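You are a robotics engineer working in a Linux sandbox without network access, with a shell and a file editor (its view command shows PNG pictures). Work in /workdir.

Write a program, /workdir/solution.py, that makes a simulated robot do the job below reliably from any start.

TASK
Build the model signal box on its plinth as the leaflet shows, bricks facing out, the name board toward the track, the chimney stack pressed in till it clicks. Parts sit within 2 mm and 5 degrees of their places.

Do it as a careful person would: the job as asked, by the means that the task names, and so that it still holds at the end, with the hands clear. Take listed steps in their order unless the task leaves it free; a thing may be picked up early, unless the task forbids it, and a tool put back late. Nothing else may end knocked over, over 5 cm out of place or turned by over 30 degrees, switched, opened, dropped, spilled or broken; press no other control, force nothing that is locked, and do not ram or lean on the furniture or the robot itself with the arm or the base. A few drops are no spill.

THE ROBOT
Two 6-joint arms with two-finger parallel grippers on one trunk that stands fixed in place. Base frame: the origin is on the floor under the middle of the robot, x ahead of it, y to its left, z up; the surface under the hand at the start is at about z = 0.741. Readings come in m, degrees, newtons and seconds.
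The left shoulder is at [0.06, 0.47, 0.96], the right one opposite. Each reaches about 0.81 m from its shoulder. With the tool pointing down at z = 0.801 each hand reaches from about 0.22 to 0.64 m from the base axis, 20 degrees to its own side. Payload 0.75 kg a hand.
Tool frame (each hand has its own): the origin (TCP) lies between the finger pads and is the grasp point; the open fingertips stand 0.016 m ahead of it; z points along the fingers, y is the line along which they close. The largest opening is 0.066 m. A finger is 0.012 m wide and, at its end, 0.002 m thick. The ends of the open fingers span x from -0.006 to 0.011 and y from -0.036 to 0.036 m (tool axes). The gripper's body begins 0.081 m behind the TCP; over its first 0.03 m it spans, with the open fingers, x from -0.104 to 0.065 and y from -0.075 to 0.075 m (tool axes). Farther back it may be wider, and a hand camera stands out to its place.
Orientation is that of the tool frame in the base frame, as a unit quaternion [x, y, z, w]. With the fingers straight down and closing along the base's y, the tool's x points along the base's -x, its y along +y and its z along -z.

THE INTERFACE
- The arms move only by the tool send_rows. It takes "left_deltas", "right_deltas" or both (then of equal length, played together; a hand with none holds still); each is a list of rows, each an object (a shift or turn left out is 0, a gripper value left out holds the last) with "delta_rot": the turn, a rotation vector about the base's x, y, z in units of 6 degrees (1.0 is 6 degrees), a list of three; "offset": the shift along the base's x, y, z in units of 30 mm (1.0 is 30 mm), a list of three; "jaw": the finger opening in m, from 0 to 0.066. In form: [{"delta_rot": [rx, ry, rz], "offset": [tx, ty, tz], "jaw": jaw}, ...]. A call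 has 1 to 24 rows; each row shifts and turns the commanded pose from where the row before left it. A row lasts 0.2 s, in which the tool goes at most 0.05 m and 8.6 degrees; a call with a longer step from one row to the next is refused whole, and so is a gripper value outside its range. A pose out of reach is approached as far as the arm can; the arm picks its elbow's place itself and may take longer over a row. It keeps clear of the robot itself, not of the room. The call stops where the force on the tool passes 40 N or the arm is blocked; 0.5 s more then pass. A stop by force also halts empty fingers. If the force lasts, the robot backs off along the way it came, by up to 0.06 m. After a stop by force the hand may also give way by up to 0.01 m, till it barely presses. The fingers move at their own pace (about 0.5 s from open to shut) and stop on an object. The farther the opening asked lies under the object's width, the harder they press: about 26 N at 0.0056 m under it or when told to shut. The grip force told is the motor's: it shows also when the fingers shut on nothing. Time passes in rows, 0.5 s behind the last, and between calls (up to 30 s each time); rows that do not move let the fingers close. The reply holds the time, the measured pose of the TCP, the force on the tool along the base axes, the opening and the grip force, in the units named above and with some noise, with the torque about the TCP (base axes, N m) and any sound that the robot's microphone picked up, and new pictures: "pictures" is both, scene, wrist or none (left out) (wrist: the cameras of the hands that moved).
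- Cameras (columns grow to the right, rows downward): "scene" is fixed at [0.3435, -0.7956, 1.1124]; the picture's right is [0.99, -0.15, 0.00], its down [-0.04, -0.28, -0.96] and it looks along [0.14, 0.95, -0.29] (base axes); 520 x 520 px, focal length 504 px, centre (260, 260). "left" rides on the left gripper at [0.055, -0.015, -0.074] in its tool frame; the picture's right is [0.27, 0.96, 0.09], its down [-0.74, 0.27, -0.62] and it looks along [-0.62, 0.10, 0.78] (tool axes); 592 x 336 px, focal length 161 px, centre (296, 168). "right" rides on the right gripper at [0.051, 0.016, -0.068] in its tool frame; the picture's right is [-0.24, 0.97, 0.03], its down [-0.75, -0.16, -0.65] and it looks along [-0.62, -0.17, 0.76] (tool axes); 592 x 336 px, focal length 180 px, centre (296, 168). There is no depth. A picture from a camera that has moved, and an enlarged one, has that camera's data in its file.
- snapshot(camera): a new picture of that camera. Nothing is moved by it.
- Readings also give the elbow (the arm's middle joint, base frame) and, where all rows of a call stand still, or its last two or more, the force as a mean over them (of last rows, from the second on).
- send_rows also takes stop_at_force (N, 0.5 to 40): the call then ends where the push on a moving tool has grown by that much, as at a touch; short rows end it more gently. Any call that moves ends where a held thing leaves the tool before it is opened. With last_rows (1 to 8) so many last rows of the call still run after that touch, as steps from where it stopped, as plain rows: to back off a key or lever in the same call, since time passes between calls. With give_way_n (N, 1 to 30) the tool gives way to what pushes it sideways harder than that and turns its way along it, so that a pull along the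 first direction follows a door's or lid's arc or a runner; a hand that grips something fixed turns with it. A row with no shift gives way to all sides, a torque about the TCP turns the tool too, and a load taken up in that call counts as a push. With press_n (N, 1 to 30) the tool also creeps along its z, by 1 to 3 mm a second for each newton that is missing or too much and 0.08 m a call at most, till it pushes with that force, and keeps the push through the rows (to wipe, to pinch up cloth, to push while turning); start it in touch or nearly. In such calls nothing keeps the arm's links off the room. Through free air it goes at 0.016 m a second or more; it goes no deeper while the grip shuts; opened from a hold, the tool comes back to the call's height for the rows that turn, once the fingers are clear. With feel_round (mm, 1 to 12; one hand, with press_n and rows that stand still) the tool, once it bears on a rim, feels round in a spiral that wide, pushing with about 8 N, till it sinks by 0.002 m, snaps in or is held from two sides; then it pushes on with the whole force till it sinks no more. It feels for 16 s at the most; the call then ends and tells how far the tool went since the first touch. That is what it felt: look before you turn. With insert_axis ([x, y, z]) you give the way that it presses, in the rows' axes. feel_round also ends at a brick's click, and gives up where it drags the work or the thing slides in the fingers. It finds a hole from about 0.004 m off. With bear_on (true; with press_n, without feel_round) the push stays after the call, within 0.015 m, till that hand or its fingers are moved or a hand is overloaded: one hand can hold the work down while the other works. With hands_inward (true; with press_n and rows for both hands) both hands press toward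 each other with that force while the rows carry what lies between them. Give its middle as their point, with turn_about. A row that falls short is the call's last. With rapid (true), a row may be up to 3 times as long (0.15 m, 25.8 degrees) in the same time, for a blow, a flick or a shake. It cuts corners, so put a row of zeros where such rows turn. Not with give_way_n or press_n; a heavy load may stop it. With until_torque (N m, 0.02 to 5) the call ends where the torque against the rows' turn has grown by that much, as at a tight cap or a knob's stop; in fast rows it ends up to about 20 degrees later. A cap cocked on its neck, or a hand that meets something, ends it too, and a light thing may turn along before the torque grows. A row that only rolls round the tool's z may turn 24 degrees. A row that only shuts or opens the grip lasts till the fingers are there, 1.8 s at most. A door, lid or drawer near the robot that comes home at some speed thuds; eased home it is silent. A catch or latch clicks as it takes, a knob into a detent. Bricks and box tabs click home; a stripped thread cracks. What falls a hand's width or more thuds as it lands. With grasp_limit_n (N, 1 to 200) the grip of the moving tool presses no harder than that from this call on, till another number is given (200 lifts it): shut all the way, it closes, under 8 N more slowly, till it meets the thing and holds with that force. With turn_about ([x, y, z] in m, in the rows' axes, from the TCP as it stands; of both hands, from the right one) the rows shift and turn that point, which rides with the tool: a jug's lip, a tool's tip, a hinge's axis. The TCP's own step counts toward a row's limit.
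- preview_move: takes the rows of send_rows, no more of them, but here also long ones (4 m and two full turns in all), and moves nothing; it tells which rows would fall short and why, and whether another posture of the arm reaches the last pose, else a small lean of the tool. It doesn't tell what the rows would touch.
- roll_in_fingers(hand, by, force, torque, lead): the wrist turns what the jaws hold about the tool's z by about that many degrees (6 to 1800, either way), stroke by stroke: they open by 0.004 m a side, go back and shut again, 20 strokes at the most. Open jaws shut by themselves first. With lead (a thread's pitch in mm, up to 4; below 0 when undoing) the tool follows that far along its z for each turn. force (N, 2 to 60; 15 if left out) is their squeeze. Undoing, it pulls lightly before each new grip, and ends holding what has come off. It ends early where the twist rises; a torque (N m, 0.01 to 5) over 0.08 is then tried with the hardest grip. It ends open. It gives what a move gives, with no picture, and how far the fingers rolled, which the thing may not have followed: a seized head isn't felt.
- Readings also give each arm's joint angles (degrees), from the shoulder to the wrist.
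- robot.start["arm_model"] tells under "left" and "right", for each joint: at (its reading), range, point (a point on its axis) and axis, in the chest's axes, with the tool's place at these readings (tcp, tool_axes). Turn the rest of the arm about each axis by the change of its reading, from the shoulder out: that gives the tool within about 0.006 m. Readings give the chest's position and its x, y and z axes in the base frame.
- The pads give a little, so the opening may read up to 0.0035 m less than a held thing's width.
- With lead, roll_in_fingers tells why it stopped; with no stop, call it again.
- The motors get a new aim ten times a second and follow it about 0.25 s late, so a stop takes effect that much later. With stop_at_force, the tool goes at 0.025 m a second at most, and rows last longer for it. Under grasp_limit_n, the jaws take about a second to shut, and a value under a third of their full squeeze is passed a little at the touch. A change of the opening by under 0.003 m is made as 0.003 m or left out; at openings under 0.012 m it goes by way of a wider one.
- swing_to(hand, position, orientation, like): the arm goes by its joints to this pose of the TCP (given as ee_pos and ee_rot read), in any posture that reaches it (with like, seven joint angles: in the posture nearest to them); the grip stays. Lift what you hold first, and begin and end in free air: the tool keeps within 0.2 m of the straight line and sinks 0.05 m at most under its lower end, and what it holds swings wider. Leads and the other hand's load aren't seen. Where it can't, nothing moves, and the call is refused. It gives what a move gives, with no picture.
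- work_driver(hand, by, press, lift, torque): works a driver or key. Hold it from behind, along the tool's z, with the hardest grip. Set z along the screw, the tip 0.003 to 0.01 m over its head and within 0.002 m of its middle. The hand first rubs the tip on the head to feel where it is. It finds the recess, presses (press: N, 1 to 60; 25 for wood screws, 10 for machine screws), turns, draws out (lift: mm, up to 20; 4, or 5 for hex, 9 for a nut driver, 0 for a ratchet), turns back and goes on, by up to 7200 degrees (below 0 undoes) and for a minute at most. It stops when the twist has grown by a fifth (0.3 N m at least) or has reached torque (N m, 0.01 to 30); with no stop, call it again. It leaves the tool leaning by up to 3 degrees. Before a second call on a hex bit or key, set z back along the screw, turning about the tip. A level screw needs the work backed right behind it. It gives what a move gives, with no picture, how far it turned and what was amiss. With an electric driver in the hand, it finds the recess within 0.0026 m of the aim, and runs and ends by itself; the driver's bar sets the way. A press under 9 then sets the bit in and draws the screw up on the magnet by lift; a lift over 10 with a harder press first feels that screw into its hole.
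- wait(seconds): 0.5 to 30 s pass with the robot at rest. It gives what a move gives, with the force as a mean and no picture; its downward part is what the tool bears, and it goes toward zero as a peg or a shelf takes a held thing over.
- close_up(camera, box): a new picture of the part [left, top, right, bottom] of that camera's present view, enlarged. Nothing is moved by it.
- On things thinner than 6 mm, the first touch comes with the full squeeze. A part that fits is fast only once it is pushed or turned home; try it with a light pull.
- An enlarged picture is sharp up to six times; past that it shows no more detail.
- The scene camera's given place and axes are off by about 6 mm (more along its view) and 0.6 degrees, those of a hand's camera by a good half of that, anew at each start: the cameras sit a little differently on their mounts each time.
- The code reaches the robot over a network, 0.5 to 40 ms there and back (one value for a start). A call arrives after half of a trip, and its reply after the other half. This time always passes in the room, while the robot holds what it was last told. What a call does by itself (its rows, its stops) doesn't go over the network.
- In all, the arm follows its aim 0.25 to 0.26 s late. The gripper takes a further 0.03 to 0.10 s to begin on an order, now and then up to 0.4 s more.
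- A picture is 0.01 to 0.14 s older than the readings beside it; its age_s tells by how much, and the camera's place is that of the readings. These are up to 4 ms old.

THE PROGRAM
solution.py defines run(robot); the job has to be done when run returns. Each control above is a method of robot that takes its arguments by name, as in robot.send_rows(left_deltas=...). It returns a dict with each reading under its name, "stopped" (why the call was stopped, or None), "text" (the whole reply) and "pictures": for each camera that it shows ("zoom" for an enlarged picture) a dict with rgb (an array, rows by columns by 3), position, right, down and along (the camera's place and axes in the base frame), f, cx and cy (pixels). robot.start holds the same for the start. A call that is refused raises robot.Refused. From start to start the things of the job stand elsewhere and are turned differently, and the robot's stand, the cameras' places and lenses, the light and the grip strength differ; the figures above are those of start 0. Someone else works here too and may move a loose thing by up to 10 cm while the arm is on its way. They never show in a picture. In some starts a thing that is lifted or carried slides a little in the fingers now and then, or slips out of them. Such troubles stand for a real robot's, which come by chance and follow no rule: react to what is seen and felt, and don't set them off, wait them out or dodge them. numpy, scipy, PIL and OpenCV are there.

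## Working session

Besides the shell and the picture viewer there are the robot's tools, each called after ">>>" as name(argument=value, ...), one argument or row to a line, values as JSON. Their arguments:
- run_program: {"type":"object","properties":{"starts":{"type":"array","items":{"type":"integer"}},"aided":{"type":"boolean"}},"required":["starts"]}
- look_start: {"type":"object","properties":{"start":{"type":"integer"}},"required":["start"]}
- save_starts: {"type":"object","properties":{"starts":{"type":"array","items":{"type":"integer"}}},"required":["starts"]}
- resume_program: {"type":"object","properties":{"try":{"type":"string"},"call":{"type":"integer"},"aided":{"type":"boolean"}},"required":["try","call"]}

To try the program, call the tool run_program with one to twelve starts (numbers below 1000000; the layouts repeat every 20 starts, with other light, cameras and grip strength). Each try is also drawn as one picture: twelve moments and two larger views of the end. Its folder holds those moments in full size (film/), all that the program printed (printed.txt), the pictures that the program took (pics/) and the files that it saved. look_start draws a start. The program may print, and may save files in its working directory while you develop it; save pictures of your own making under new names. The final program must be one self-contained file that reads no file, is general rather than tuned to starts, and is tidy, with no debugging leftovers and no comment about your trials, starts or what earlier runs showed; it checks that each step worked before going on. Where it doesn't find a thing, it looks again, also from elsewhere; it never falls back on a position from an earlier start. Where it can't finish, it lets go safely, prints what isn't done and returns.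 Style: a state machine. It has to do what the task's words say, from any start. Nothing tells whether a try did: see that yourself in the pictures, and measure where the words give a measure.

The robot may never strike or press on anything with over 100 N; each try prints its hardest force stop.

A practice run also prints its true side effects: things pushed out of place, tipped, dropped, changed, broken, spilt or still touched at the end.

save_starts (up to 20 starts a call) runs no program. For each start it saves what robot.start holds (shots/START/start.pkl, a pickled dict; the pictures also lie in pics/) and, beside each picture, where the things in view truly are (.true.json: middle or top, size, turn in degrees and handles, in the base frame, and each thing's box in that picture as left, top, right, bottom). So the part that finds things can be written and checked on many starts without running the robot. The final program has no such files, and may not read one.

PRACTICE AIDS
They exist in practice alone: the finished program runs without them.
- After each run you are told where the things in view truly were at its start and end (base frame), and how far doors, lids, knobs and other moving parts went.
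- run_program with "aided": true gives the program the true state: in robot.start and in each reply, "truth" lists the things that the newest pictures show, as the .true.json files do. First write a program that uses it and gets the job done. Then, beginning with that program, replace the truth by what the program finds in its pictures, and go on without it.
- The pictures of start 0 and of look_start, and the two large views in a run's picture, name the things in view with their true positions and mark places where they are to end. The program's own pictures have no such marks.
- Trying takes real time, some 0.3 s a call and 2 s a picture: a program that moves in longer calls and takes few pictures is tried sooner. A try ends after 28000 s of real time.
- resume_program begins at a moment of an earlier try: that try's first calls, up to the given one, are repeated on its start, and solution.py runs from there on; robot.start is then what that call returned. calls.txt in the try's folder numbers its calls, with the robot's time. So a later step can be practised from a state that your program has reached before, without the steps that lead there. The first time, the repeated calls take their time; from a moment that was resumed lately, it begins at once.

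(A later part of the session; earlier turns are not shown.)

```bash
cd /workdir && cat src/75_find.py src/80_hands.py src/90_job.py
```

```text
# ---------------------------------------------------------------------------------------------
# Finding the parts
# ---------------------------------------------------------------------------------------------

class Finder:
    """Keeps what is known of the parts' and the plinth's poses in line with the pictures."""

    PATCHES = [(x, y) for x in (-340, -170, 0, 170, 340) for y in (-50, 140)]

    def __init__(self, rig):
        self.rig, self.site, self.cameras = rig, rig.site, rig.cameras

    def views_of(self, points, distance, directions):
        views = [self.rig.look_at(points, direction, distance) for direction in directions]
        return [*views, self.cameras.close_on('scene', points)]

    def patch_views(self, patch):
        points = apply(self.site.T @ shift((*patch, 0)), list(itertools.product((-100, 100), (-105, 105), (-10, 30))))
        return self.views_of(points, 300, np.array([(-0.3, -0.6, 1), (0.4, 0.4, 1)]) @ self.site.T[:3, :3].T)

    def refine(self, name, views, reach):
        """Corrects the pose of a loose part as the last of the views has it, and tells whether it is there."""
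        body, others = self.site.parts[name], self.site.bodies(but=name)
        found = scan(views, [body], [STILL], grid(shift(body.middle), reach, 1, range(-6, 7, 3)), 1.2, others)
        freedoms = [Freedom([body], shift(body.middle), (reach, reach, 0.7, 2, 2, 8)), *unsteady(views[:-1], 0.5)]
        fit = best_fit([STILL, found[0][1]], views, [body], others, freedoms)
        body.T = fit.motion @ body.T
        share, score = fit.share_of(views[-1]), sweep(views[-1:], [body], STILL[None], 1.2, others)[0]
        trace('refine', name, share, score, fit.x[0] * [1, 1, 1, 57, 57, 57])
        show('refine', views, [body], others)
        return share + score > 0.68

    def views_at_seat(self, worker, points):
        """Views of these points, which lie at the building, from all the cameras that are in place."""
        wider = np.r_[points, self.site.ground_floor]
        others = ['scene', self.rig.watcher.name] if self.rig.watcher else ['scene']
        return [self.cameras.close_on(worker.name, points), *(self.cameras.close_on(name, wider) for name in others)]

    def track(self, views, others=()):
        """Follows the plinth, which slides easily, and the storeys within their play. Corrects the
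        views and the arms by the building."""
        site, anchor = self.site, self.site.seat('floor')
        slide = Freedom(site.building, anchor, (10, 10, 0.01, 0.01, 0.01, 6))
        plays = [Freedom(site.stack(name), site.parts[name].T, (0.5, 0.5, 0.1, 0.1, 0.1, 0.5)) for name in site.storeys]

        def settled(start):
            start = Fit(views, site.building, others, [slide], (8, 5), start).motion
            return Fit(views, site.building, others, [slide, *plays, *unsteady(views)], (8, 5, 3, 2), start)

        fit = settled(STILL)
        for enough, reach, step, turns in ((0.72, 8, 1, (0,)), (0.66, 110, 3, range(-36, 37, 12))):
            if fit.share < enough:
                trace('   searching', fit.share, reach)
                found = scan(views, [site.plinth, *map(site.parts.get, site.storeys)], grid(anchor, 0, 1, turns),
                             grid(anchor, reach, step, np.arange(-6, 6.1, step)), step, [*site.building, *others])
                fit = max(fit, settled(found[0][1]), key=lambda result: result.share)
        trace('slid', fit.share, fit.x[0, [0, 1, 5]] * [1, 1, 57], *(x for v in views for x in (fit.share_of(v), apply(fit.motion_of(v), anchor[:3, 3]) - anchor[:3, 3])), 'plays', *(tw(inv(site.seat(n)) @ site.parts[n].T)[:3] for n in site.storeys))
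        if fit.share < 0.55:
            show('lost', views, site.building)
            raise Trouble('the plinth is not to be seen clearly')
        for body in site.building:
            body.T = fit.motion_of(body) @ body.T
        for view in views:
            if fit.share_of(view) > 0.55:
                view.move(fit.motion_of(view))
                if arm := self.rig.arms.get(view.camera):
                    arm.bias = fit.motion_of(view) @ arm.bias

    def seated(self, name, worker):
        """Looks whether a part that was let go in its seat does sit there."""
        site, body = self.site, self.site.parts[name]
        views = self.views_at_seat(worker, np.r_[body.surroundings(12), site.ground_floor[4:]])
        self.track(views, [body])
        others, seat = site.bodies(but=name), site.seat(name)
        body.T = min((seat @ turn(Z, 360 * k / PARTS[name].folds) for k in range(PARTS[name].folds)),
                     key=lambda T: angle(T, body.T))
        lifts = np.arange(0, PARTS[name].depth + 2, 0.7)
        found = scan(views, [body], grid(seat, 0, 1, lifts=lifts[::6]), grid(seat, 1, 1, lifts=lifts[:6]), 1, others)
        fit = best_fit([found[0][1], STILL], views, [body], others, [Freedom([body], body.T, (1, 1, 5, 3, 3, 2))])
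        off = np.linalg.norm(apply(fit.motion, body.middle) - body.middle)
        body.T = fit.motion @ body.T
        score = sweep(views, [body], STILL[None], 1, others)[0]
        trace('SEATED', name, fit.share, score, fit.x[0] * [1, 1, 1, 57, 57, 57])
        show('seated', views, [body, *others[1:]])
        return fit.share > 0.5 and off < 1.9 and angle(fit.motion, STILL) < 4.5


# ---------------------------------------------------------------------------------------------
# Handling the parts
# ---------------------------------------------------------------------------------------------

class Hands:
    """Picks parts up, measures them in the fingers and puts them down."""

    def __init__(self, rig, finder):
        self.rig, self.site, self.cameras, self.finder = rig, rig.site, rig.cameras, finder

    def _approach(self, arm, body, orientation):
        """Brings the arm's camera near a body, with the tool turned like that."""
        relief = self.site.relief()
        for distance in range(int(110 + body.shape.radius), 400, 15):
            tool = arm.sight_pose(body.middle, orientation, distance)
            if self.rig.room_at(arm, tool, relief):
                return self.rig.travel(arm, tool)
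        self.rig.travel(arm, shift(Z * 70) @ orientation)

    @staticmethod
    def _lower(arm, tool, heights):
        """Comes down to these heights above a pose, learning the arm's lag at each."""
        for height in heights:
            goal = shift(Z * height) @ tool
            arm.follow([goal], pace=max(apart(arm.tool, goal) / 6, 1.5), learn=min(height / 20, 0.6))
            trace('lower', height, tw(inv(shift(goal[:3, 3])) @ arm.tool @ inv(pose(goal[:3, :3]))), arm.lift)

    @staticmethod
    def rise(arm):
        start = arm.tool
        arm.follow([shift(Z * 25) @ start], pace=4, rest=0)
        arm.follow([shift(Z * 70) @ start], pace=10)

    def pick(self, name, plan, wary):
        """Takes the part. If wary, it gives up at the least doubt that the part is still in its place."""
        arm, body = plan.arm, self.site.parts[name]
        taking = inv(body.T) @ plan.pick
        self._approach(arm, body, plan.pick)
        arm.grip(WIDE_OPEN)
        first = self.cameras.close_on(arm.name, body.surroundings(10))
        if not self.finder.refine(name, [first], 5) and wary:
            raise Trouble(f'the {name} is no longer where it was')
        self.rig.travel(arm, shift(Z * 45) @ body.T @ taking)
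        self._lower(arm, body.T @ taking, (28,))
        if not self.finder.refine(name, [first, self.cameras.close_on(arm.name, body.surroundings(6))], 2) and wary:
            raise Trouble(f'the {name} is no longer where it was')
        arm.grip(plan.opening)
        self._lower(arm, body.T @ taking, (16, 6, 0))
        arm.grip(0)
        trace('closed', arm.opening, plan.width, arm.reply[arm.name + '_gripper_force'])
        if not -2.2 < arm.opening - plan.width < 2.5:
            arm.grip(plan.opening)
            self.rise(arm)
            raise Trouble(f'the fingers did not close on the {name}')
        self.rig.load = Load(arm, name, body.shape, plan.width, inv(arm.tool) @ body.T)
        del self.site.parts[name]
        self.rise(arm)
        self.measure_aloft()
        trace('grip vs plan', tw(self.rig.load.grip @ taking))

    def _measure(self, views, spread, doubt):
        """Corrects the pose of the part in the fingers, in which it may have slid and turned."""
        load = self.rig.load
        if not load.held:
            raise Trouble(f'the {load.name} has slipped out of the fingers')
        body, pinch = load.body, load.arm.tool @ shift(-Z * 4) @ turn(X, -90)
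        terms = views, [body], self.site.bodies(), [Freedom([body], pinch, spread), *unsteady(views[1:], doubt)]
        fit = best_fit(nudges(pinch, spread[0]), *terms)
        for enough, reach, turns in ((0.8, 6, range(-8, 9, 8)), (0.65, 16, range(-88, 89, 8))):
            if fit.share < enough:
                found = scan(views, [body], grid(pinch, 0, 1, turns), grid(pinch, reach, 1, (-3, 0, 3)), 1.2)
                fit = best_fit([fit.motion, *(motion for _, motion in found[:3])], *terms)
        trace('measure', fit.share, np.array([fit.share_of(v) for v in views]), sweep(views, [body.moved(fit.motion)], STILL[None], 1.2, self.site.bodies())[0], fit.x[0] * [1, 1, 1, 57, 57, 57])
        show('held', [v.moved(fit.motion_of(v)) for v in views], [body.moved(fit.motion), *self.site.building])
        if fit.share < 0.52:
            raise Trouble(f'it is not clear how the {load.name} lies in the fingers')
        load.grip = inv(load.arm.tool) @ fit.motion @ body.T

    def measure_aloft(self):
        load = self.rig.load
        self._measure([self.cameras.close_on(camera, load.body.surroundings(8)) for camera in (load.arm.name, 'scene')],
                      (2, 2, 1.5, 3, 3, 5), 1.5)

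    def measure_at_seat(self):
        """Finds anew where the building stands and how the held part lies against it."""
        load = self.rig.load
        seat = Body(load.shape, self.site.seat(load.name))
        points = np.r_[load.body.surroundings(4), seat.surroundings(25 - seat.shape.radius / 3)]
        views = self.finder.views_at_seat(load.arm, points)
        self.finder.track(views, [load.body])
        self._measure(views, (1.5, 1.5, 0.7, 2, 1, 3), 0.25)

    def release(self, T, gap):
        """Lets go of the part, which should come to rest at that pose."""
        load = self.rig.load
        load.arm.grip(load.arm.opening + 1 + gap)
        self.site.parts[load.name], self.rig.load = Body(load.shape, T), None
        self.rise(load.arm)
        load.arm.grip(WIDE_OPEN)

    def set_down(self, T):
        load = self.rig.load
        self.rig.travel(load.arm, shift(Z * 45) @ load.tool_for(T))
        self._lower(load.arm, load.tool_for(T), (25,))
        self.measure_aloft()
        self._lower(load.arm, shift(-Z * 0.7) @ load.tool_for(T), (14, 6, 0))
        self.release(T, 8)

    def press(self, name, spot, hardest):
        """Pushes straight down on a spot of a part with the shut fingers, harder and harder, till it
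        clicks. Gives the arm that did it and whether there was a click."""
        body = self.site.parts[name]
        arm, tool = Planner(self.site, self.rig.arms.values(), name).touch(apply(body.T, spot))
        touching, clicked = inv(body.T) @ tool, False
        self.rig.travel(arm, shift(Z * 40) @ tool)
        self.rig.post_watcher(arm, apply(body.T, spot)[None])
        self._lower(arm, tool, (24,))
        self.finder.seated(name, arm)
        arm.grip(0)
        tool = body.T @ touching
        for _ in range(4):
            self._lower(arm, tool, (14, 8, 4, -1.5))
            if np.linalg.norm((arm.tool - tool)[:2, 3]) < 1.6:
                clicked = arm.bear_down(hardest)
                break
            arm.follow([shift(Z * 22) @ arm.tool], pace=4)
        self.rise(arm)
        arm.grip(WIDE_OPEN)
        return arm, clicked


class Insertion:
    """Feeds the held part into its seat: tilted, one corner first, and only then upright.
    All poses here are in the seat's axes."""

    def __init__(self, hands, way):
        self.hands, self.site, self.load, self.way = hands, hands.site, hands.rig.load, way
        self.name, self.arm, self.part = self.load.name, self.load.arm, PARTS[self.load.name]
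        self.rim = self.part.depth * self.site.scale
        self.foot = np.array([(1, 1, 0), (1, -1, 0), (-1, 1, 0), (-1, -1, 0)]) \
            * (*np.multiply(way.corner, self.part.foot), 0) * self.site.scale
        self.onward = np.multiply(way.corner, np.sign(self.part.inset))

    @property
    def now(self):
        return inv(self.site.seat(self.name)) @ self.load.body.T @ inv(self.way.fold)

    @property
    def depths(self):
        """How far each corner of the foot is under the rim; the first is the one that leads."""
        return self.rim - apply(self.now, self.foot)[:, 2]

    @property
    def to_go(self):
        """How far the leading corner still is from the seat's corner, in x and y."""
        return (self.foot[0] - apply(self.now, self.foot[0]))[:2] * self.onward

    def _entry(self, height, tilting=1):
        return entry_pose(self.part, self.site.scale, self.way.corner, height, tilting)

    def _tool_for(self, T):
        return self.load.tool_for(self.site.seat(self.name) @ T @ self.way.fold)

    def _go(self, *poses, pace=1.0, learn=0.0):
        self.arm.follow([self._tool_for(T) for T in poses], pace, learn=learn)
        self._tell('go', poses[-1])

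    def _tell(self, tag, T=None):
        trace('  ', tag, tw(self.now)[2:], 'togo', self.to_go, 'depths', self.depths,
              *(() if T is None else ('err', self.now[:3, 3] - T[:3, 3])), 'Fz', self.arm.lift)

    def _look(self):
        self.hands.measure_at_seat()
        self._tell('SEEN')

    def hover(self):
        self.hands.rig.travel(self.arm, self._tool_for(self._entry(32)))
        self.hands.rig.post_watcher(self.arm, apply(self.site.seat(self.name), self.foot + Z * (self.rim + 8)))

    def attempt(self):
        """Tells whether the part got deep enough to be let go; if not, it is lifted out again."""
        self._go(self._entry(18), pace=3, learn=0.7)
        self._go(self._entry(11), pace=2, learn=0.4)
        self._look()
        if self._land() and self._slide_in() and self._sink():
            return True
        self._go(shift(Z * (max(self.depths.max(), 0) + 8)) @ self.now, self._entry(26), pace=2)
        return False

    def _astray(self):
        return self.depths[0] < 0.6 and (self.to_go < -0.3).any()

    def _land(self):
        for height in (7, 4.5, 2.5):
            self._go(self._entry(height), learn=0.25)
        for height in (-1.2, -2, -2.8):
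            if self.depths[0] < 0.8 and not (height < -1.5 and self._astray()):
                self._go(self._entry(height))
        return not self._astray() and (self.to_go < np.abs(self.part.inset) * 1.5 + 1.4).all()

    def _slide_in(self):
        """Nudges the leading corner into the seat's, bearing down lightly, till the whole foot drops in.
        In a direction in which the foot is already caught, it is neither pushed nor kept tilted."""
        for _ in range(3):
            beyond = np.full(2, 0.4)
            for _ in range(4):
                if self.depths.min() > 1 or self._astray():
                    break
                caught = self.depths[[2, 1]] > 1.5
                aside = (np.abs(self.part.inset) + np.where(caught, 0, beyond)) * self.onward
                lower = self._entry(-max(self.depths[0], 0) - 1.8, np.where(caught, 0.5, 1))
                self._go(shift((*aside, 0)) @ lower, pace=0.5)
                beyond += 0.3 + 0.5 * np.clip(self.to_go, -0.4, 1)
            self._look()
            if self.depths.min() > 0.35 or self._astray():
                break
        return self.depths.min() > 0.1

    def _sink(self):
        """Rights the part and lowers it."""
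        shortfall = self.way.shortfall
        for _ in range(5):
            upright = angle(self.now, STILL) < 2
            while True:
                goal = max(self.now[2, 3] - (12 if upright else 5), shortfall - 0.5)
                self._go(shift(Z * goal), pace=1.5)
                if not upright or goal < shortfall or self.now[2, 3] > goal + 3:
                    break
            self._look()
            if self.now[2, 3] < min(shortfall + 3, self.rim - 2) and angle(self.now, STILL) < 4:
                return True
            if self.depths.min() < 0:
                break
        return False


# ---------------------------------------------------------------------------------------------
# The job
# ---------------------------------------------------------------------------------------------

class State(enum.Enum):
    CALIBRATE = enum.auto()
    SURVEY = enum.auto()
    INSPECT = enum.auto()
    PICK = enum.auto()
    SET_DOWN = enum.auto()
    INSERT = enum.auto()
    CHECK = enum.auto()
    PRESS = enum.auto()
    RECOVER = enum.auto()
    FINISH = enum.auto()


class Job:
    """The state machine. Each state is a method that does its step and names the next state."""

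    MOST_TROUBLES = 6    # with any one part

    def __init__(self, robot):
        self.site = Site()
        self.rig = Rig(robot, self.site)
        self.finder = Finder(self.rig)
        self.hands = Hands(self.rig, self.finder)
        self.plan, self.troubles = None, 0

    @property
    def name(self):
        """The part whose turn it is."""
        return next((name for name in PARTS if name not in self.site.built), None)

    def run(self, state=State.CALIBRATE):
        while state:
            watch(self, state)
            try:
                state = getattr(self, state.name.lower())()
            except Trouble as trouble:
                print(f'{state.name}: {trouble}')
                trace('TROUBLE', trouble)
                self.troubles += 1
                state = State.RECOVER if self.troubles < self.MOST_TROUBLES else None

    def planner(self):
        return Planner(self.site, self.rig.arms.values(), self.name)

    def calibrate(self):
        self.rig.calibrate()
        return State.SURVEY

    def survey(self):
        self.finder.survey()
        return State.INSPECT

    def inspect(self):
        self.finder.inspect(self.name)
        self.plan = self.planner().plan(self.site.parts[self.name].T)
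        if not self.plan:
            self.troubles = 99
            raise Trouble(f'neither hand can take the {self.name}')
        trace('=====', self.name, self.plan.arm.name, self.plan.cost, 'relay' if self.plan.stopover is not None else '', 'lean', np.degrees(np.arccos(-self.plan.pick[2, 2])), (inv(self.site.parts[self.name].T) @ self.plan.pick)[:3, 3])
        return State.PICK

    def pick(self):
        self.hands.pick(self.name, self.plan, self.troubles % 2 == 0)
        return State.INSERT if self.plan.stopover is None else State.SET_DOWN

    def set_down(self):
        self.hands.set_down(self.plan.stopover)
        return State.INSPECT

    def insert(self):
        load = self.rig.load
        ways = self.planner().ways(load.arm, inv(load.grip), load.width)
        if not ways:
            raise Trouble(f'the {self.name} can not be seated as it is held')
        Insertion(self.hands, ways[0]).hover()
        for attempt in range(8):
            way = ways[attempt // 2 % len(ways)]
            trace('-- attempt', attempt, way.corner, way.shortfall, len(ways))
            if Insertion(self.hands, way).attempt():
                self.hands.release(self.site.seat(self.name) @ way.fold, Planner.RELEASE)
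                return State.CHECK
        raise Trouble(f'the {self.name} does not go in')

    def check(self):
        if self.name == 'chimney':
            self.finder.seated(self.name, self.plan.arm)
            return State.PRESS
        if not self.finder.seated(self.name, self.plan.arm):
            raise Trouble(f'the {self.name} does not sit right')
        self.site.built.append(self.name)
        self.troubles = 0
        return State.INSPECT if self.name else State.FINISH

    def press(self):
        arm, clicked = self.hands.press(self.name, Z * self.site.shapes[self.name].high[2], 32)
        trace('PRESSED', clicked, self.finder.seated(self.name, arm))
        print('clicked', clicked)
        return State.FINISH

    def recover(self):
        load = self.rig.load
        if load:
            self.hands.rise(load.arm)
            if load.held:
                self.hands.measure_aloft()
                return State.INSERT if self.plan.stopover is None else State.SET_DOWN
            self.rig.load = None
            load.arm.grip(WIDE_OPEN)
        return State.SURVEY

    def finish(self):
        for arm in self.rig.arms.values():
            self.rig.park(arm)


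def run(robot):
    Job(robot).run()
```

```bash
cd /workdir && cat build.sh dev/e4.py dev/harness.py dev/lib.py dev/common.py dev/ed.py dev/brief.py dev/att.py dev/stack.py dev/rp.py dev/truth.py dev/pic.py; ls runs | tail -20; ls runs/018_start9 | head -30; du -sh runs; df -h . | tail -1
```

```text
#!/bin/sh
cd /workdir; cat src/*.py dev/common.py dev/harness.py dev/$1.py > solution.py; python -m py_compile solution.py

RESUME=RESUME_STATE=None
def truth_frame(job):
    if not hasattr(job,'M'): job.M=job.site.T@inv(tpose(truth_of('plinth')))
    return job.M
def watch(job,state):
    global JOB
    JOB=job;trace('STATE',state.name,job.name,'t',round(time.time()-T0),'cpu',round(time.process_time()-C0))
    if state.name in('INSPECT','INSERT','SURVEY','CHECK','PRESS'): keep(state.name,job,TAP.truth)
def _survey(s):
    M=truth_frame(JOB)
    if not s.site.parts:
        V=[s.patch_views(p) for p in s.PATCHES]
        dump((s.site,V,{n:truth_of(n) for n in PARTS},M),'survey.pkl')
    else: s.cameras.whole('scene')
    for n in PARTS:
        if n not in s.site.built:
            old=s.site.parts.get(n);s.site.parts[n]=true_body(s.site,n,truth_of(n)).moved(M)
            if old and apart(old.T,s.site.parts[n].T)>3 or n==JOB.name: trace('TRUTH',truth_of(n))
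def _inspect(s,n):
    b=s.site.parts[n];V=s.views_of(b.surroundings(15),140+b.shape.radius,[(-.6,.4,1),(.5,-.5,1)]);t=truth_of(n)
    dump((s.site,V,n,t,JOB.M),f'inspect{TAP.n:04d}.pkl')
    c=apply(JOB.M,np.array(t['centre'])*1000);others=s.site.bodies(but=n);B=Body(b.shape,shift(-b.shape.middle))
    f=scan(V,[B],[shift(c)@turn(Z,y+t['yaw'])@r for r in resting_turns(n) for y in range(0,360,15)],grid(shift(c),2,1,(-5,0,5)),1.5,others)
    b.T=f[0][1]@B.T if t['tilt']>10 else true_body(s.site,n,t).moved(JOB.M).T
    fit=Fit(V,[b],others,[Freedom([b],shift(b.middle),[3,3,3,10,10,10]),*unsteady(V)],(10,8,6,4,3,2));b.T=fit.motion@b.T
    trace('inspect',n,f[0][0],fit.share,'tilt',t['tilt']);show('inspect',V,[b],others)
Finder.survey=_survey;Finder.inspect=_inspect
def run(robot):
    global TAP,T0,C0
    T0,C0=time.time(),time.process_time();TAP=Tap(robot)
    try:
        if RESUME:
            job,TAP.truth=undump(RESUME);TAP.n=int(os.path.basename(RESUME)[1:5]);job.run(State[RESUME_STATE or RESUME.split('/')[-1][6:-4]])
        else: Job(TAP).run()
    finally: save_log()

# ---- dev harness
import sys, os, traceback
class Tap:
    def __init__(s,robot,n0=0):
        s.robot=robot;s.start=robot.start;s.Refused=robot.Refused;s.n=n0;s.truth={};s.log=[]
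        s.note(robot.start)
    def note(s,r):
        for t in r.get('truth') or []: s.truth[t['name']]=t
    def __getattr__(s,k):
        f=getattr(s.robot,k)
        def g(**a):
            r=f(**a);s.n+=1;s.note(r);s.last=r
            s.log.append((s.n,k,a,{**r,'pictures':{c:{**p,'rgb':cv2.imencode('.png',np.asarray(p['rgb']))[1]} for c,p in (r.get('pictures') or {}).items()}}))
            extra={x:y for x,y in r.items() if x not in KNOWN and not x.startswith(('left','right')) and 'times; it' not in x}
            if extra or r.get('stopped'): trace('REPLY',r.get('stopped'),extra)
            return r
        return g
KNOWN={'stopped','text','clock','chest position','chest axes','pictures','arm_model','truth'}
TAP=None
def fmt(x):
    if isinstance(x,(float,np.floating)): return f'{x:.2f}'
    if isinstance(x,np.ndarray) and x.ndim==1: return '['+' '.join(f'{v:.2f}' for v in x)+']'
    return str(x)
def trace(*a): print(f'#{TAP.n if TAP else 0}',*map(fmt,a),file=open('trace.txt','a') if TAP else None)
class _P(pickle.Pickler):
    def persistent_id(s,o):
        if isinstance(o,Tap): return 'TAP'
        if isinstance(o,type) and o.__module__==__name__ and globals().get(o.__name__) is o: return o.__name__
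    def reducer_override(s,o):
        if isinstance(o,View):
            o=copy.copy(o);o._cache={};return o.__reduce_ex__(4)
        if isinstance(o,(Relief,Planner)): return type(None),()
        return NotImplemented
class _U(pickle.Unpickler):
    def persistent_load(s,k): return globals()[k]
import gzip
def dump(o,f):
    with gzip.open(f,'wb',1) as h: _P(h).dump(o)
def undump(f): return _U(gzip.open(f,'rb')).load()
def keep(tag,*o): dump(o,f'k{TAP.n:04d}_{tag}.pkl')
def show(tag,views,bodies,others=()):
    ims=[draw(v,bodies,1,others) for v in views];h=max(i.shape[0] for i in ims)
    cv2.imwrite(f'v{TAP.n:04d}_{tag}.jpg',np.hstack([np.pad(i,((0,h-i.shape[0]),(0,0),(0,0))) for i in ims])[...,::-1])
def truth_of(name): return TAP.truth[TN.get(name,name)]

class Replay:
    Refused=ValueError
    def __init__(s,d,n=0):
        s.start,log=pickle.load(open(f'/workdir/runs/{d}/log.pkl','rb'));s.log=[l for l in log if l[0]>n]
    def __getattr__(s,k):
        def g(**a):
            while True:
                if k!='close_up' and s.log[0][1]=='close_up': return s.prev
                n,kk,_,r=s.log.pop(0)
                if kk==k: break
            if k!='close_up': s.prev=r
            TAP.n=n-1
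            return {**r,'pictures':{c:{**p,'rgb':cv2.imdecode(p['rgb'],1)} for c,p in r['pictures'].items()}}
        return g
def save_log(): pickle.dump((dict(TAP.start),TAP.log),open('log.pkl','wb'))
import glob,sys,pickle,time,json,os
sys.path.insert(0,'/workdir')
from mont import mont
for f in sorted(glob.glob('/workdir/src/*.py')): exec(compile(open(f).read(),f,'exec'))
exec(open('/workdir/dev/common.py').read())
exec(compile(open('/workdir/dev/harness.py').read(),'harness','exec'))

import pickle,time
np.set_printoptions(precision=2,suppress=True,linewidth=200)
TN={'floor':'socketed floor','stairs':'green stair unit','desk':'model desk','stove':'model stove','cabin':'glazed cabin','roof':'slate roof','chimney':'brick chimney stack','plinth':'signal box plinth','board':'signal box kit board'}
def tpose(t): return pose(rot([0,0,np.radians(t['yaw'])]),[t['centre'][0]*1000,t['centre'][1]*1000,t['foot_top_z'][0]*1000])
def tw(T): return twist(T)*[1,1,1,57.3,57.3,57.3]
def draw(v,bs,sc=1,others=(),g=0.75):
    im=cv2.resize((255*(v.rgb/255.)**g).astype(np.uint8),None,fx=sc,fy=sc,interpolation=cv2.INTER_CUBIC)
    for i,b in enumerate(bs):
        o=Outline(v,b,(*v.blockers,*bs,*others),6)
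        for p,d in zip(o.pixels,o.along): cv2.line(im,tuple((((p-d*.25+.5)*sc-.5)*16).astype(int)),tuple((((p+d*.25+.5)*sc-.5)*16).astype(int)),(0,255,255) if i else (255,0,255),1,cv2.LINE_AA,4)
    return im
def true_body(site,name,t):
    sh=site.shapes[name];c=np.array(t['centre'])*1000
    if t['tilt']<10: return Body(sh,shift(c)@turn(Z,t['yaw'])@shift(-sh.middle))
    if t['tilt']>50: return Body(sh,shift(c)@turn(Z,t['yaw'])@resting_turns(name)[1]@shift(-sh.middle))
    return Body(sh,shift(c)@turn(Z,t['yaw'])@shift(-sh.middle))
def sub(f,a,b,c=1):
    f='/workdir/'+f;s=open(f).read();assert a in s,(f,a);open(f,'w').write(s.replace(a,b,c))
def cut(f,a,b,new):
    f='/workdir/'+f;s=open(f).read();i=s.index(a);j=s.index(b,i) if b else len(s);open(f,'w').write(s[:i]+new+s[j:])
import sys,re
for l in open(f'/workdir/runs/{sys.argv[1]}/trace.txt'):
    w=l.split()
    if not l.startswith('#'): continue
    n=int(w[0][1:])
    if len(sys.argv)>2 and not int(sys.argv[2])<=n<=int(sys.argv[3]): continue
    if len(sys.argv)>4 and not re.search(sys.argv[4],l): continue
    l=re.sub(r'\[[^\]]*\]',lambda m:re.sub(r'-?\d+\.\d+',lambda x:f'{float(x[0])+0:.1f}'.replace('-0.0','0').replace('0.0','0') if abs(float(x[0]))<1 else f'{float(x[0]):.1f}',m[0]),' '.join(w))
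    print(l[:200])
# usage: att.py runprefix : attempts (nudges) per part
import sys,glob,re,collections
for d in sorted(glob.glob(f'/workdir/runs/{sys.argv[1]}*'),key=lambda d:(d[:17],int(d.split('start')[1]))):
    A=collections.OrderedDict();name=None;slid=0
    for l in open(d+'/trace.txt'):
        if m:=re.search(r'STATE \w+ (.*) t (\d+) cpu (\d+)',l): name=m[1];A.setdefault(name,0);last=m
        if '-- attempt' in l: A[name]+=1
        if m:=re.search(r'slid \S+ \[(\S+) (\S+)',l): slid+=max((float(m[1])**2+float(m[2])**2)**.5-.2,0)
    print(d.split('/')[-1].ljust(16),' '.join(f'{n[:4]}:{a:<2}' for n,a in A.items() if n!='None'),'slid',round(slid),'t',last[2],'cpu',last[3])
# usage: stack.py run scale glob...   -> /tmp/a.png
import cv2,numpy as np,sys,glob
fs=[f for g in sys.argv[3:] for f in sorted(glob.glob(f'/workdir/runs/{sys.argv[1]}/v*{g}*.jpg'))]
ims=[cv2.imread(f) for f in fs];w=max(i.shape[1] for i in ims)
im=np.vstack([np.pad(i,((0,0),(0,w-i.shape[1]),(0,0))) for i in ims]);sc=float(sys.argv[2])
cv2.imwrite('/tmp/a.png',cv2.resize(im,None,fx=sc,fy=sc,interpolation=cv2.INTER_AREA));print([f.split('/')[-1] for f in fs])
# usage: rp.py run kfile-number ncalls : replay the logged replies through the present code
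from lib import *
import lib
d,k,n=sys.argv[1],int(sys.argv[2]),int(sys.argv[3])
lib.TAP=Tap(Replay(d,k),k)
def tr(*a):
    print(f'#{lib.TAP.n}',*map(fmt,a))
    if lib.TAP.n>k+n: sys.exit()
lib.trace=tr;lib.watch=lambda j,s:tr('STATE',s.name);os.chdir('/tmp')
f=glob.glob(f'/workdir/runs/{d}/k{k:04d}*')[0];job,_=undump(f);job.run(State[f.split('/')[-1][6:-4]])
import json,collections,numpy as np
TRUE=collections.defaultdict(dict)
for s in range(20):
    for c in ['scene','left','right']:
        for t in json.load(open(f'/workdir/shots/{s}/pics/000_{c}.true.json'))['things']:
            TRUE[t['name']][s]=t
if __name__=='__main__':
    sc={s:t['size'][0]/0.615 for s,t in TRUE['signal box kit board'].items()}
    for n,d in TRUE.items():
        if 'size' not in list(d.values())[0]: print(n,[t['centre'] for t in d.values()]);continue
        S=np.array([t['size'] for t in d.values()])*1000;k=np.array([sc[s] for s in d])[:,None]
        print(n,len(d),((S-0.5)/k).max(0).round(2),((S+0.5)/k).min(0).round(2))
    for s,t in TRUE['signal box leaflet'].items(): print(s,t['centre'],t['yaw'],t['size'],t['tilt'],TRUE['signal box plinth'][s]['centre'],TRUE['signal box plinth'][s]['yaw'])
    for s in range(20):
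        p=TRUE['signal box plinth'][s];b=TRUE['signal box kit board'][s];a=np.radians(p['yaw'])
        d=(np.array(b['centre'])-p['centre'])/sc[s]*1000
        print((round(d[0]*np.cos(a)+d[1]*np.sin(a),1).item(),round(-d[0]*np.sin(a)+d[1]*np.cos(a),1).item()),end='')
# usage: pic.py run cols scale call...
import sys,glob
sys.path.insert(0,'/workdir')
from mont import mont
d='/workdir/runs/'+sys.argv[1]
m=dict(zip([l.split()[0] for l in open(d+'/calls.txt') if 'close_up' in l][::-1],sorted(glob.glob(d+'/pics/*zoom.png'),key=lambda f:-int(f.split('/')[-1].split('_')[0]))))
mont([m[k] for k in sys.argv[4:]],'/tmp/a.png',int(sys.argv[2]),float(sys.argv[3]))
013_start19
014_start13
015_start13
015_start19
016_start13
016_start19
017_start13
017_start19
017_start2
017_start6
018_start0
018_start1
018_start10
018_start11
018_start3
018_start4
018_start5
018_start7
018_start8
018_start9
calls.txt
film
film.png
inspect0164.pkl
inspect0227.pkl
inspect0300.pkl
inspect0372.pkl
inspect0437.pkl
inspect0463.pkl
inspect0489.pkl
inspect0515.pkl
inspect0553.pkl
inspect0613.pkl
inspect0676.pkl
inspect0731.pkl
inspect0798.pkl
k0088_SURVEY.pkl
k0156_INSPECT.pkl
k0180_INSERT.pkl
k0216_CHECK.pkl
k0219_INSPECT.pkl
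k0242_INSERT.pkl
k0288_CHECK.pkl
k0291_INSPECT.pkl
k0316_INSERT.pkl
k0360_CHECK.pkl
k0363_INSPECT.pkl
k0388_INSERT.pkl
k0422_CHECK.pkl
k0425_INSPECT.pkl
7.0G	runs
/dev/vda        252G  9.5G   72G  12% /
```

```bash
cd /workdir && grep -h "fingers\|REPLY" runs/01[78]*/trace.txt | grep -v "TROUBLE" | cut -c1-200 | sed 's/^#[0-9]* //' | sort | uniq -c | sort -k2 | head -70; cat dev/t14.py; cat mont.py; grep -H " fingers " runs/01[78]*/trace.txt | grep -v TROUBLE | awk '$3<0.8'
```

```text
      5 REPLY None {'heard': 'snap'}
      2 REPLY stopped in row 1 (right hand): the held thing left the tool; the commanded pose is now the measured one {'stopped in row 1 (right hand)': 'the held thing left the tool; the commanded pose i
      1 fingers 0.45
      1 fingers 0.55
      2 fingers 0.58
      1 fingers 0.59
      1 fingers 0.65
      1 fingers 0.77
      1 fingers 0.82
      1 fingers 0.83
      1 fingers 0.85
      1 fingers 0.86
      1 fingers 0.87
      2 fingers 0.88
      1 fingers 0.89
      2 fingers 0.90
      1 fingers 0.91
      1 fingers 0.92
      4 fingers 0.93
      2 fingers 0.94
      2 fingers 0.95
      1 fingers 0.97
from lib import *
import lib
lib.TAP=TAP=Tap(Replay('015_start19'));os.chdir('/tmp');open('trace.txt','w')
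t=time.time();job=Job(TAP);job.rig.calibrate();print(time.time()-t);print(open('trace.txt').read()[:2500])
import sys
from PIL import Image
def mont(files,out,cols=3,scale=1.0):
    ims=[Image.open(f).convert('RGB') if isinstance(f,str) else Image.fromarray(f) for f in files]
    if scale!=1: ims=[i.resize((int(i.width*scale),int(i.height*scale)),Image.LANCZOS) for i in ims]
    w=max(i.width for i in ims);h=max(i.height for i in ims)
    rows=(len(ims)+cols-1)//cols
    M=Image.new('RGB',(w*cols,h*rows))
    for k,i in enumerate(ims): M.paste(i,((k%cols)*w,(k//cols)*h))
    M.save(out)
if __name__=='__main__':
    mont(sys.argv[4:],sys.argv[1],int(sys.argv[2]),float(sys.argv[3]))
runs/017_start19/trace.txt:#49 fingers 0.55
runs/018_start1/trace.txt:#47 fingers 0.59
runs/018_start11/trace.txt:#50 fingers 0.65
runs/018_start3/trace.txt:#7 fingers 0.45
runs/018_start5/trace.txt:#48 fingers 0.77
runs/018_start7/trace.txt:#50 fingers 0.58
runs/018_start9/trace.txt:#5 fingers 0.58
```

```bash
cd /workdir && python mont.py /tmp/a.png 3 0.75 runs/017_start19/v0049_fingers.jpg runs/018_start1/v0047_fingers.jpg runs/018_start11/v0050_fingers.jpg runs/018_start3/v0007_fingers.jpg runs/018_start7/v0050_fingers.jpg runs/018_start9/v0005_fingers.jpg $(ls runs/018_start0/v*fingers.jpg) $(ls runs/018_start8/v*fingers.jpg | head -1)
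```

```text
Traceback (most recent call last):
  File "/workdir/mont.py", line 12, in <module>
    mont(sys.argv[4:],sys.argv[1],int(sys.argv[2]),float(sys.argv[3]))
    ~~~~^^^^^^^^^^^^^^^^^^^^^^^^^^^^^^^^^^^^^^^^^^^^^^^^^^^^^^^^^^^^^^
  File "/workdir/mont.py", line 4, in mont
    ims=[Image.open(f).convert('RGB') if isinstance(f,str) else Image.fromarray(f) for f in files]
         ~~~~~~~~~~^^^
FileNotFoundError: [Errno 2] No such file or directory: 'runs/017_start19/v0049_fingers.jpg'
```

```bash
cd /workdir && python mont.py /tmp/a.png 3 0.75 runs/018_start1/v0047_fingers.jpg runs/018_start11/v0050_fingers.jpg runs/018_start3/v0007_fingers.jpg runs/018_start7/v0050_fingers.jpg runs/018_start9/v0005_fingers.jpg runs/018_start5/v0048_fingers.jpg $(ls runs/018_start0/v*fingers.jpg) $(ls runs/018_start8/v*fingers.jpg | head -1)
```

```text
(no output)
```

View /tmp/a.png

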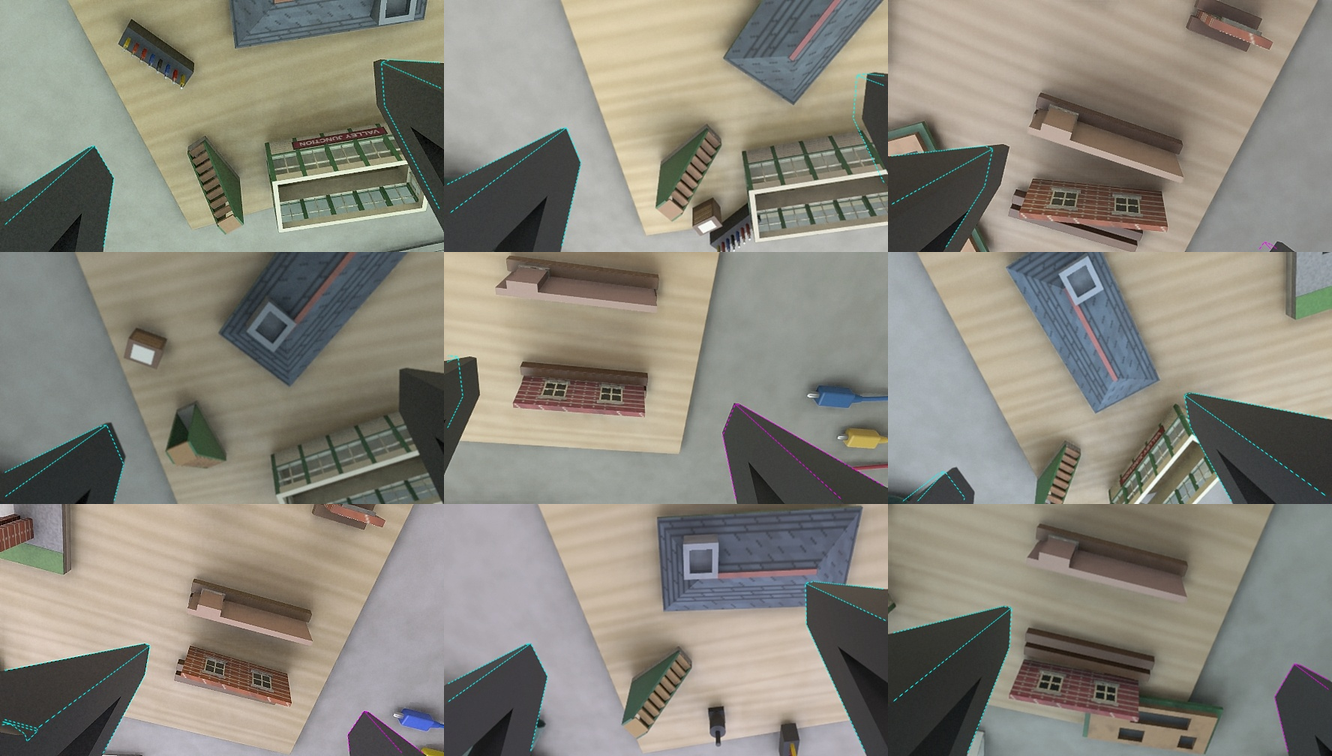

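```bash
cd /workdir && python dev/att.py 018; python dev/brief.py 018_start9 790 900 | cut -c1-190 | head -90
```

```text
018_start0       flue:1  two-:1  one-:1  door:2  floo:0  slid 1 t 931 cpu 91
018_start1       flue:1  two-:1  one-:2  door:2  floo:1  stai:1  desk:1  stov:1  leve:1  cabi:2  roof:1  chim:3  slid 10 t 2085 cpu 193
018_start3       flue:1  two-:2  one-:2  door:1  floo:4  stai:1  desk:1  stov:1  leve:1  cabi:1  roof:1  chim:1  slid 6 t 1785 cpu 173
018_start4       flue:2  two-:1  one-:4  door:34 slid 182 t 3697 cpu 250
018_start5       flue:1  two-:1  one-:2  door:1  floo:0  slid 4 t 722 cpu 70
018_start7       flue:1  two-:1  one-:3  door:15 slid 21 t 1618 cpu 136
018_start8       flue:1  two-:1  one-:2  door:3  floo:1  stai:1  desk:1  stov:1  leve:1  cabi:1  roof:1  chim:1  slid 6 t 1722 cpu 158
018_start9       flue:1  two-:1  one-:2  door:1  floo:1  stai:1  desk:1  stov:1  leve:48 slid 68 t 5132 cpu 326
018_start10      flue:2  two-:2  one-:2  door:2  floo:1  stai:1  desk:2  stov:1  leve:1  cabi:1  roof:1  chim:1  slid 9 t 1892 cpu 178
018_start11      flue:2  two-:2  one-:1  door:1  floo:1  stai:1  desk:1  stov:1  leve:1  cabi:3  roof:1  chim:1  slid 18 t 1810 cpu 183
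#798 inspect lever frame 0.54 0.90 tilt 0
#798 ===== lever frame left 2.37 lean 15.07 [1.0 0 8.2]
#798 STATE PICK lever frame t 1321 cpu 128
#804 refine lever frame 0.86 0.58 [-1.1 -0.4 -0.1 -0.1 0.1 -0.2]
#806 lower 28 [2.6 -3.0 3.2 -1.0 -0.6 0.1] 4.20
#807 refine lever frame 0.90 0.66 [0.4 0.3 -0.3 0.2 0.2 0]
#809 lower 16 [-0.2 0.3 -0.3 -0.1 0.2 -0.1] 4.20
#810 lower 6 [-1.3 2.1 -1.7 0.6 0 0] 3.90
#811 lower 0 [-1.4 1.0 -1.2 0.3 0.2 -0.1] 5.10
#812 closed 10.00 11.18 33.10
#816 measure 0.69 [0.8 0.5] 0.50 [-0.2 -0.3 1.9 -0.1 0.2 0]
#816 grip vs plan [0.8 2.2 -0.8 -0.4 0.1 -0.1]
#816 STATE INSERT lever frame t 1343 cpu 130
#819 watcher [76.4 15.7 101.7 -52.5 53.0 55.3] [71.2 -245.5 230.6]
#821 -- attempt 0 (1, -1) 2.00 3
#822 go [23.6 8.2 2.6 -0.2] togo [2.9 1.0] depths [-16.2 -17.8 -18.2 -19.8] err [-0.7 -1.2 -1.7] Fz 2.70
#823 go [20.4 8.7 2.1 -0.2] togo [1.2 3.3] depths [-13.2 -14.9 -14.8 -16.5] err [1.0 1.1 2.1] Fz 3.80
#826 slid 0.81 [0.3 -0.6 0] 0.89 [0.3 -0.2 0.7] 0.74 [-0.4 0.1 -0.1] 0.88 [0.3 -0.1 -0.3] plays [0.4 0.7 0]
#826 measure 0.80 [0.8 0.8 0.8] 0.44 [0.1 0.1 -0.1 0.4 -0.2 -0.2]
#826 SEEN [21.2 9.2 2.3 -0.2] togo [1.4 4.5] depths [-13.9 -15.7 -15.6 -17.4] Fz 3.80
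#827 go [13.0 8.0 2.6 -0.2] togo [2.9 1.6] depths [-5.6 -7.2 -7.6 -9.1] err [-0.7 -0.6 -1.3] Fz 1.10
#828 go [10.4 8.0 2.8 -0.2] togo [3.2 2.2] depths [-3.0 -4.6 -5.1 -6.7] err [-1.0 0.1 -1.4] Fz 1.00
#829 go [6.3 7.5 2.8 -0.2] togo [4.1 -0.1] depths [1.1 -0.4 -1.0 -2.5] err [-1.9 -2.2 -3.5] Fz 0.90
#830 go [5.4 8.2 2.7 0] togo [1.4 1.3] depths [2.0 0.4 0 -1.6] err [-1.8 1.7 0.9] Fz 2.80
#831 go [4.8 8.1 2.5 0] togo [0.2 0.5] depths [2.5 1.0 0.7 -0.9] err [-1.4 1.6 1.3] Fz 3.40
#832 go [4.7 8.1 2.4 -0.1] togo [0 0.7] depths [2.5 1.0 0.8 -0.8] err [-1.6 2.4 1.8] Fz 5.90
#833 go [4.5 8.4 2.5 -0.2] togo [-0.1 0.8] depths [2.9 1.2 1.0 -0.7] err [-1.8 3.2 1.5] Fz 8.40
#836 slid 0.81 [0.2 0.3 0] 0.93 [0.3 0.1 0.4] 0.74 [-0.3 0.1 0] 0.86 [0.1 0.2 0] plays [0.4 0.7 0]
#836 measure 0.86 [0.8 0.8 0.9] 0.48 [-0.1 -0.1 0.1 0.1 0 0.8]
#836 SEEN [4.9 8.5 1.8 -1.3] togo [0 1.0] depths [2.2 0.6 0.8 -0.8] Fz 8.40
#837 go [5.1 8.4 2.3 -0.6] togo [0 1.2] depths [2.2 0.6 0.4 -1.2] err [-0.4 1.7 1.8] Fz 4.50
#838 go [5.2 8.3 2.4 -0.3] togo [-0.1 1.3] depths [2.1 0.5 0.3 -1.3] err [-0.6 2.5 1.9] Fz 3.00
#839 go [5.1 8.2 2.5 -0.1] togo [0 1.2] depths [2.2 0.6 0.3 -1.3] err [-1.0 3.2 1.8] Fz 3.00
#840 go [5.2 8.1 2.4 0.1] togo [0 1.2] depths [2.1 0.5 0.3 -1.2] err [-1.3 3.9 1.8] Fz -2.50
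#843 slid 0.81 [0.1 0.1 0] 0.92 [0.1 -0.1 0] 0.74 [-0.3 0.2 0] 0.86 [0.1 0 -0.1] plays [0.1 0.1 -0.1]
#843 measure 0.87 [0.8 0.8 0.9] 0.44 [0 0 0 -0.1 -0.1 0.1]
#843 SEEN [5.1 7.9 2.3 -0.8] togo [0 0.9] depths [2.1 0.6 0.4 -1.2] Fz -2.50
#844 go [5.3 8.7 2.7 -0.7] togo [-0.4 1.2] depths [2.2 0.5 0.1 -1.5] err [0.1 1.8 1.9] Fz 7.30
#845 go [6.0 8.7 2.3 -0.6] togo [0.2 2.0] depths [1.3 -0.4 -0.4 -2.1] err [-0.7 3.4 2.6] Fz -2.30
#846 go [4.7 8.1 2.4 -0.1] togo [-0.2 0.1] depths [2.5 1.0 0.8 -0.8] err [-0.7 2.1 0.5] Fz 1.60
#847 go [4.6 8.5 2.3 0] togo [-0.6 0.7] depths [2.7 1.1 1.0 -0.6] err [-0.5 3.0 1.6] Fz 8.00
#850 slid 0.82 [1.0 -0.4 0.2] 0.94 [-0.2 0 -0.1] 0.75 [-0.1 0.2 -0.2] 0.87 [0 -0.3 0] plays [0 0.2 -0.1]
#850 measure 0.86 [0.8 0.9 0.8] 0.47 [-0.1 0.4 0.1 0.8 0.4 2.9]
#850 SEEN [4.9 9.2 -0.5 1.7] togo [-0.4 2.4] depths [1.4 -0.4 1.9 0.1] Fz 8.00
#851 go [32.7 8.2 2.6 -0.2] togo [3.4 3.1] depths [-25.3 -26.9 -27.3 -28.9] err [-1.2 1.0 -0.6] Fz -0.30
#851 -- attempt 1 (1, -1) 2.00 3
#852 go [25.2 8.0 2.5 -0.2] togo [2.8 2.7] depths [-17.9 -19.4 -19.8 -21.3] err [-0.6 0.5 -0.1] Fz 3.20
#853 go [17.8 8.0 2.5 -0.2] togo [3.0 2.6] depths [-10.5 -12.0 -12.3 -13.9] err [-0.8 0.4 -0.5] Fz 3.40
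#856 slid 0.83 [0 -0.1 0] 0.94 [0 -0.4 -0.2] 0.75 [-0.2 0.2 -0.2] 0.88 [0.1 0 -0.1] plays [0.1 -0.8 -0.2]
#856 measure 0.80 [0.8 0.7 0.8] 0.46 [-0.2 0 -0.1 0 -0.1 -0.3]
#856 SEEN [17.5 8.1 2.8 -0.3] togo [2.7 2.6] depths [-10.1 -11.7 -12.2 -13.8] Fz 3.40
#857 go [13.7 8.1 2.5 0] togo [2.7 2.7] depths [-6.4 -7.9 -8.2 -9.8] err [-0.5 0.4 -0.6] Fz 2.30
#858 go [12.8 8.1 2.6 -0.3] togo [2.2 2.4] depths [-5.4 -7.0 -7.3 -8.9] err [0 0.2 0.9] Fz 1.30
#859 go [9.2 8.1 2.4 0.2] togo [2.3 2.5] depths [-1.9 -3.5 -3.7 -5.3] err [-0.1 0.2 -0.6] Fz 2.40
#860 go [6.5 7.9 2.6 -0.5] togo [1.6 2.1] depths [0.8 -0.7 -1.1 -2.7] err [0.6 0.1 0.4] Fz 0.30
#861 go [6.2 8.0 2.5 -0.5] togo [0.4 0.3] depths [1.2 -0.4 -0.7 -2.3] err [-0.8 0.8 1.4] Fz -2.40
#862 go [5.6 8.2 2.6 -0.2] togo [0.2 1.0] depths [1.7 0.1 -0.2 -1.8] err [-1.1 1.8 1.3] Fz 2.80
#863 go [5.6 8.2 2.6 -0.2] togo [0.3 0.9] depths [1.7 0.1 -0.2 -1.8] err [-1.6 2.5 1.9] Fz 5.50
#864 go [5.7 8.1 2.5 0.3] togo [0.2 1.1] depths [1.6 0.1 -0.2 -1.8] err [-2.0 3.3 1.9] Fz 3.50
#867 slid 0.82 [0.1 0 0] 0.94 [-0.1 -0.3 0] 0.76 [-0.2 0.2 -0.2] 0.87 [0 -0.1 0] plays [-0.1 -0.8 -0.1]
#867 measure 0.84 [0.9 0.8 0.8] 0.50 [0.1 -0.1 0 -0.5 -0.1 0.4]
#867 SEEN [5.6 7.6 2.1 0.1] togo [-0.2 0.9] depths [1.5 0 -0.1 -1.5] Fz 3.50
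#868 go [5.2 7.9 2.3 0.1] togo [-0.3 1.1] depths [2.0 0.5 0.3 -1.2] err [-0.1 1.4 1.2] Fz 5.00
#869 go [5.7 8.5 2.2 0.1] togo [-0.2 1.2] depths [1.5 -0.1 -0.1 -1.8] err [-0.3 2.3 2.3] Fz -3.20
#870 go [5.8 8.0 2.5 -0.1] togo [-0.6 -0.5] depths [1.5 -0.1 -0.4 -2.0] err [-0.2 1.5 1.8] Fz 2.00
#871 go [5.7 8.1 2.5 0.2] togo [-0.9 -0.4] depths [1.6 0.1 -0.2 -1.8] err [0.1 1.6 1.6] Fz -4.60
#874 slid 0.82 [0.3 0 0] 0.92 [0.1 0.1 0.3] 0.75 [-0.1 0 -0.3] 0.87 [0 -0.3 0] plays [0 -0.8 -0.1]
#874 measure 0.86 [0.8 0.9 0.9] 0.44 [-0.1 0 0 0 0 -0.1]
#874 SEEN [5.9 8.1 2.6 0.4] togo [-0.3 -0.2] depths [1.4 -0.2 -0.5 -2.1] Fz -4.60
#875 go [5.7 7.9 2.5 0.1] togo [0.1 -0.4] depths [1.6 0 -0.3 -1.9] err [-0.5 -0.1 1.6] Fz 4.10
#876 go [5.8 8.0 2.5 -0.2] togo [-1.1 1.1] depths [1.4 -0.1 -0.4 -1.9] err [0.3 1.6 1.9] Fz 5.70
#877 go [6.1 8.2 2.4 0] togo [-0.3 0.3] depths [1.2 -0.4 -0.6 -2.2] err [-0.6 1.5 2.0] Fz -2.30
#878 go [6.1 8.2 2.3 0.1] togo [-0.5 0.3] depths [1.1 -0.4 -0.6 -2.1] err [-0.5 1.9 1.8] Fz 2.30
#881 slid 0.82 [0.5 0.1 0] 0.93 [0 -0.2 -0.2] 0.75 [-0.2 0.1 -0.3] 0.87 [-0.1 0 -0.1] plays [0.1 -0.8 -0.1]
#881 measure 0.85 [0.8 0.8 0.8] 0.48 [0.1 -0.1 0 -0.2 -0.1 0.1]
#881 SEEN [5.9 8.0 2.2 0] togo [-0.1 -0.1] depths [1.3 -0.2 -0.3 -1.9] Fz 2.30
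#882 go [30.9 8.2 2.7 0] togo [3.8 2.9] depths [-23.5 -25.1 -25.5 -27.0] err [-1.6 0.6 -2.5] Fz -7.60
#882 -- attempt 2 (1, 1) 2.00 3
#883 go [26.4 -8.2 2.5 0.1] togo [1.4 1.9] depths [-19.1 -20.7 -21.0 -22.6] err [0.8 0.4 1.1] Fz -0.60
#884 go [17.2 -8.1 2.7 0.1] togo [3.4 2.5] depths [-9.8 -11.4 -11.8 -13.4] err [-1.2 -0.3 -1.1] Fz -4.70
#887 slid 0.83 [0 -0.2 0] 0.96 [0.3 0 0] 0.75 [-0.3 0.1 -0.3] 0.88 [-0.1 0 -0.1] plays [0.3 -0.7 -0.2]
#887 measure 0.86 [0.8 0.9 0.9] 0.47 [-0.1 0.5 -0.1 0.3 -0.2 -0.8]
#887 SEEN [17.6 -7.8 3.5 -0.2] togo [3.6 2.0] depths [-10.0 -11.5 -12.6 -14.1] Fz -4.70
#888 go [13.7 -7.8 2.5 0.3] togo [2.8 1.3] depths [-6.5 -8.0 -8.3 -9.8] err [-0.6 0.9 -0.6] Fz -2.70
#889 go [13.3 -8.1 2.5 0.3] togo [2.6 2.7] depths [-6.0 -7.6 -7.9 -9.5] err [-0.3 -0.5 1.5] Fz 0.60
#890 go [12.3 -7.8 2.1 0.4] togo [1.5 1.5] depths [-5.1 -6.6 -6.8 -8.3] err [0.7 0.6 2.5] Fz 2.00
#891 go [8.7 -7.6 2.0 0.4] togo [0.9 0.9] depths [-1.6 -3.1 -3.1 -4.6] err [1.3 1.2 2.6] Fz 3.60
#892 go [6.1 -8.0 2.7 0.1] togo [3.4 2.6] depths [1.3 -0.2 -0.7 -2.3] err [-1.2 -0.4 0.8] Fz 0.30
#893 go [5.6 -8.3 2.8 0.6] togo [0.5 -0.1] depths [1.8 0.2 -0.3 -1.9] err [-0.9 -0.5 1.4] Fz 0.40
#894 go [5.4 -7.9 2.5 0.3] togo [-0.5 -0.6] depths [1.9 0.4 0.1 -1.5] err [-0.4 -0.1 1.7] Fz 5.40
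```

```bash
cd /workdir && python dev/stack.py 018_start9 1 0843 0867; tail -30 runs/018_start9/printed.txt | cut -c1-250
```

```text
['v0843_held.jpg', 'v0867_held.jpg']
PICK: the fingers did not close on the floor
PICK: the fingers did not close on the floor
PICK: the fingers did not close on the floor
INSERT: the lever frame does not go in
INSERT: the lever frame does not go in
INSERT: the lever frame does not go in
INSERT: the lever frame does not go in
INSERT: the lever frame does not go in
INSERT: the lever frame does not go in
```

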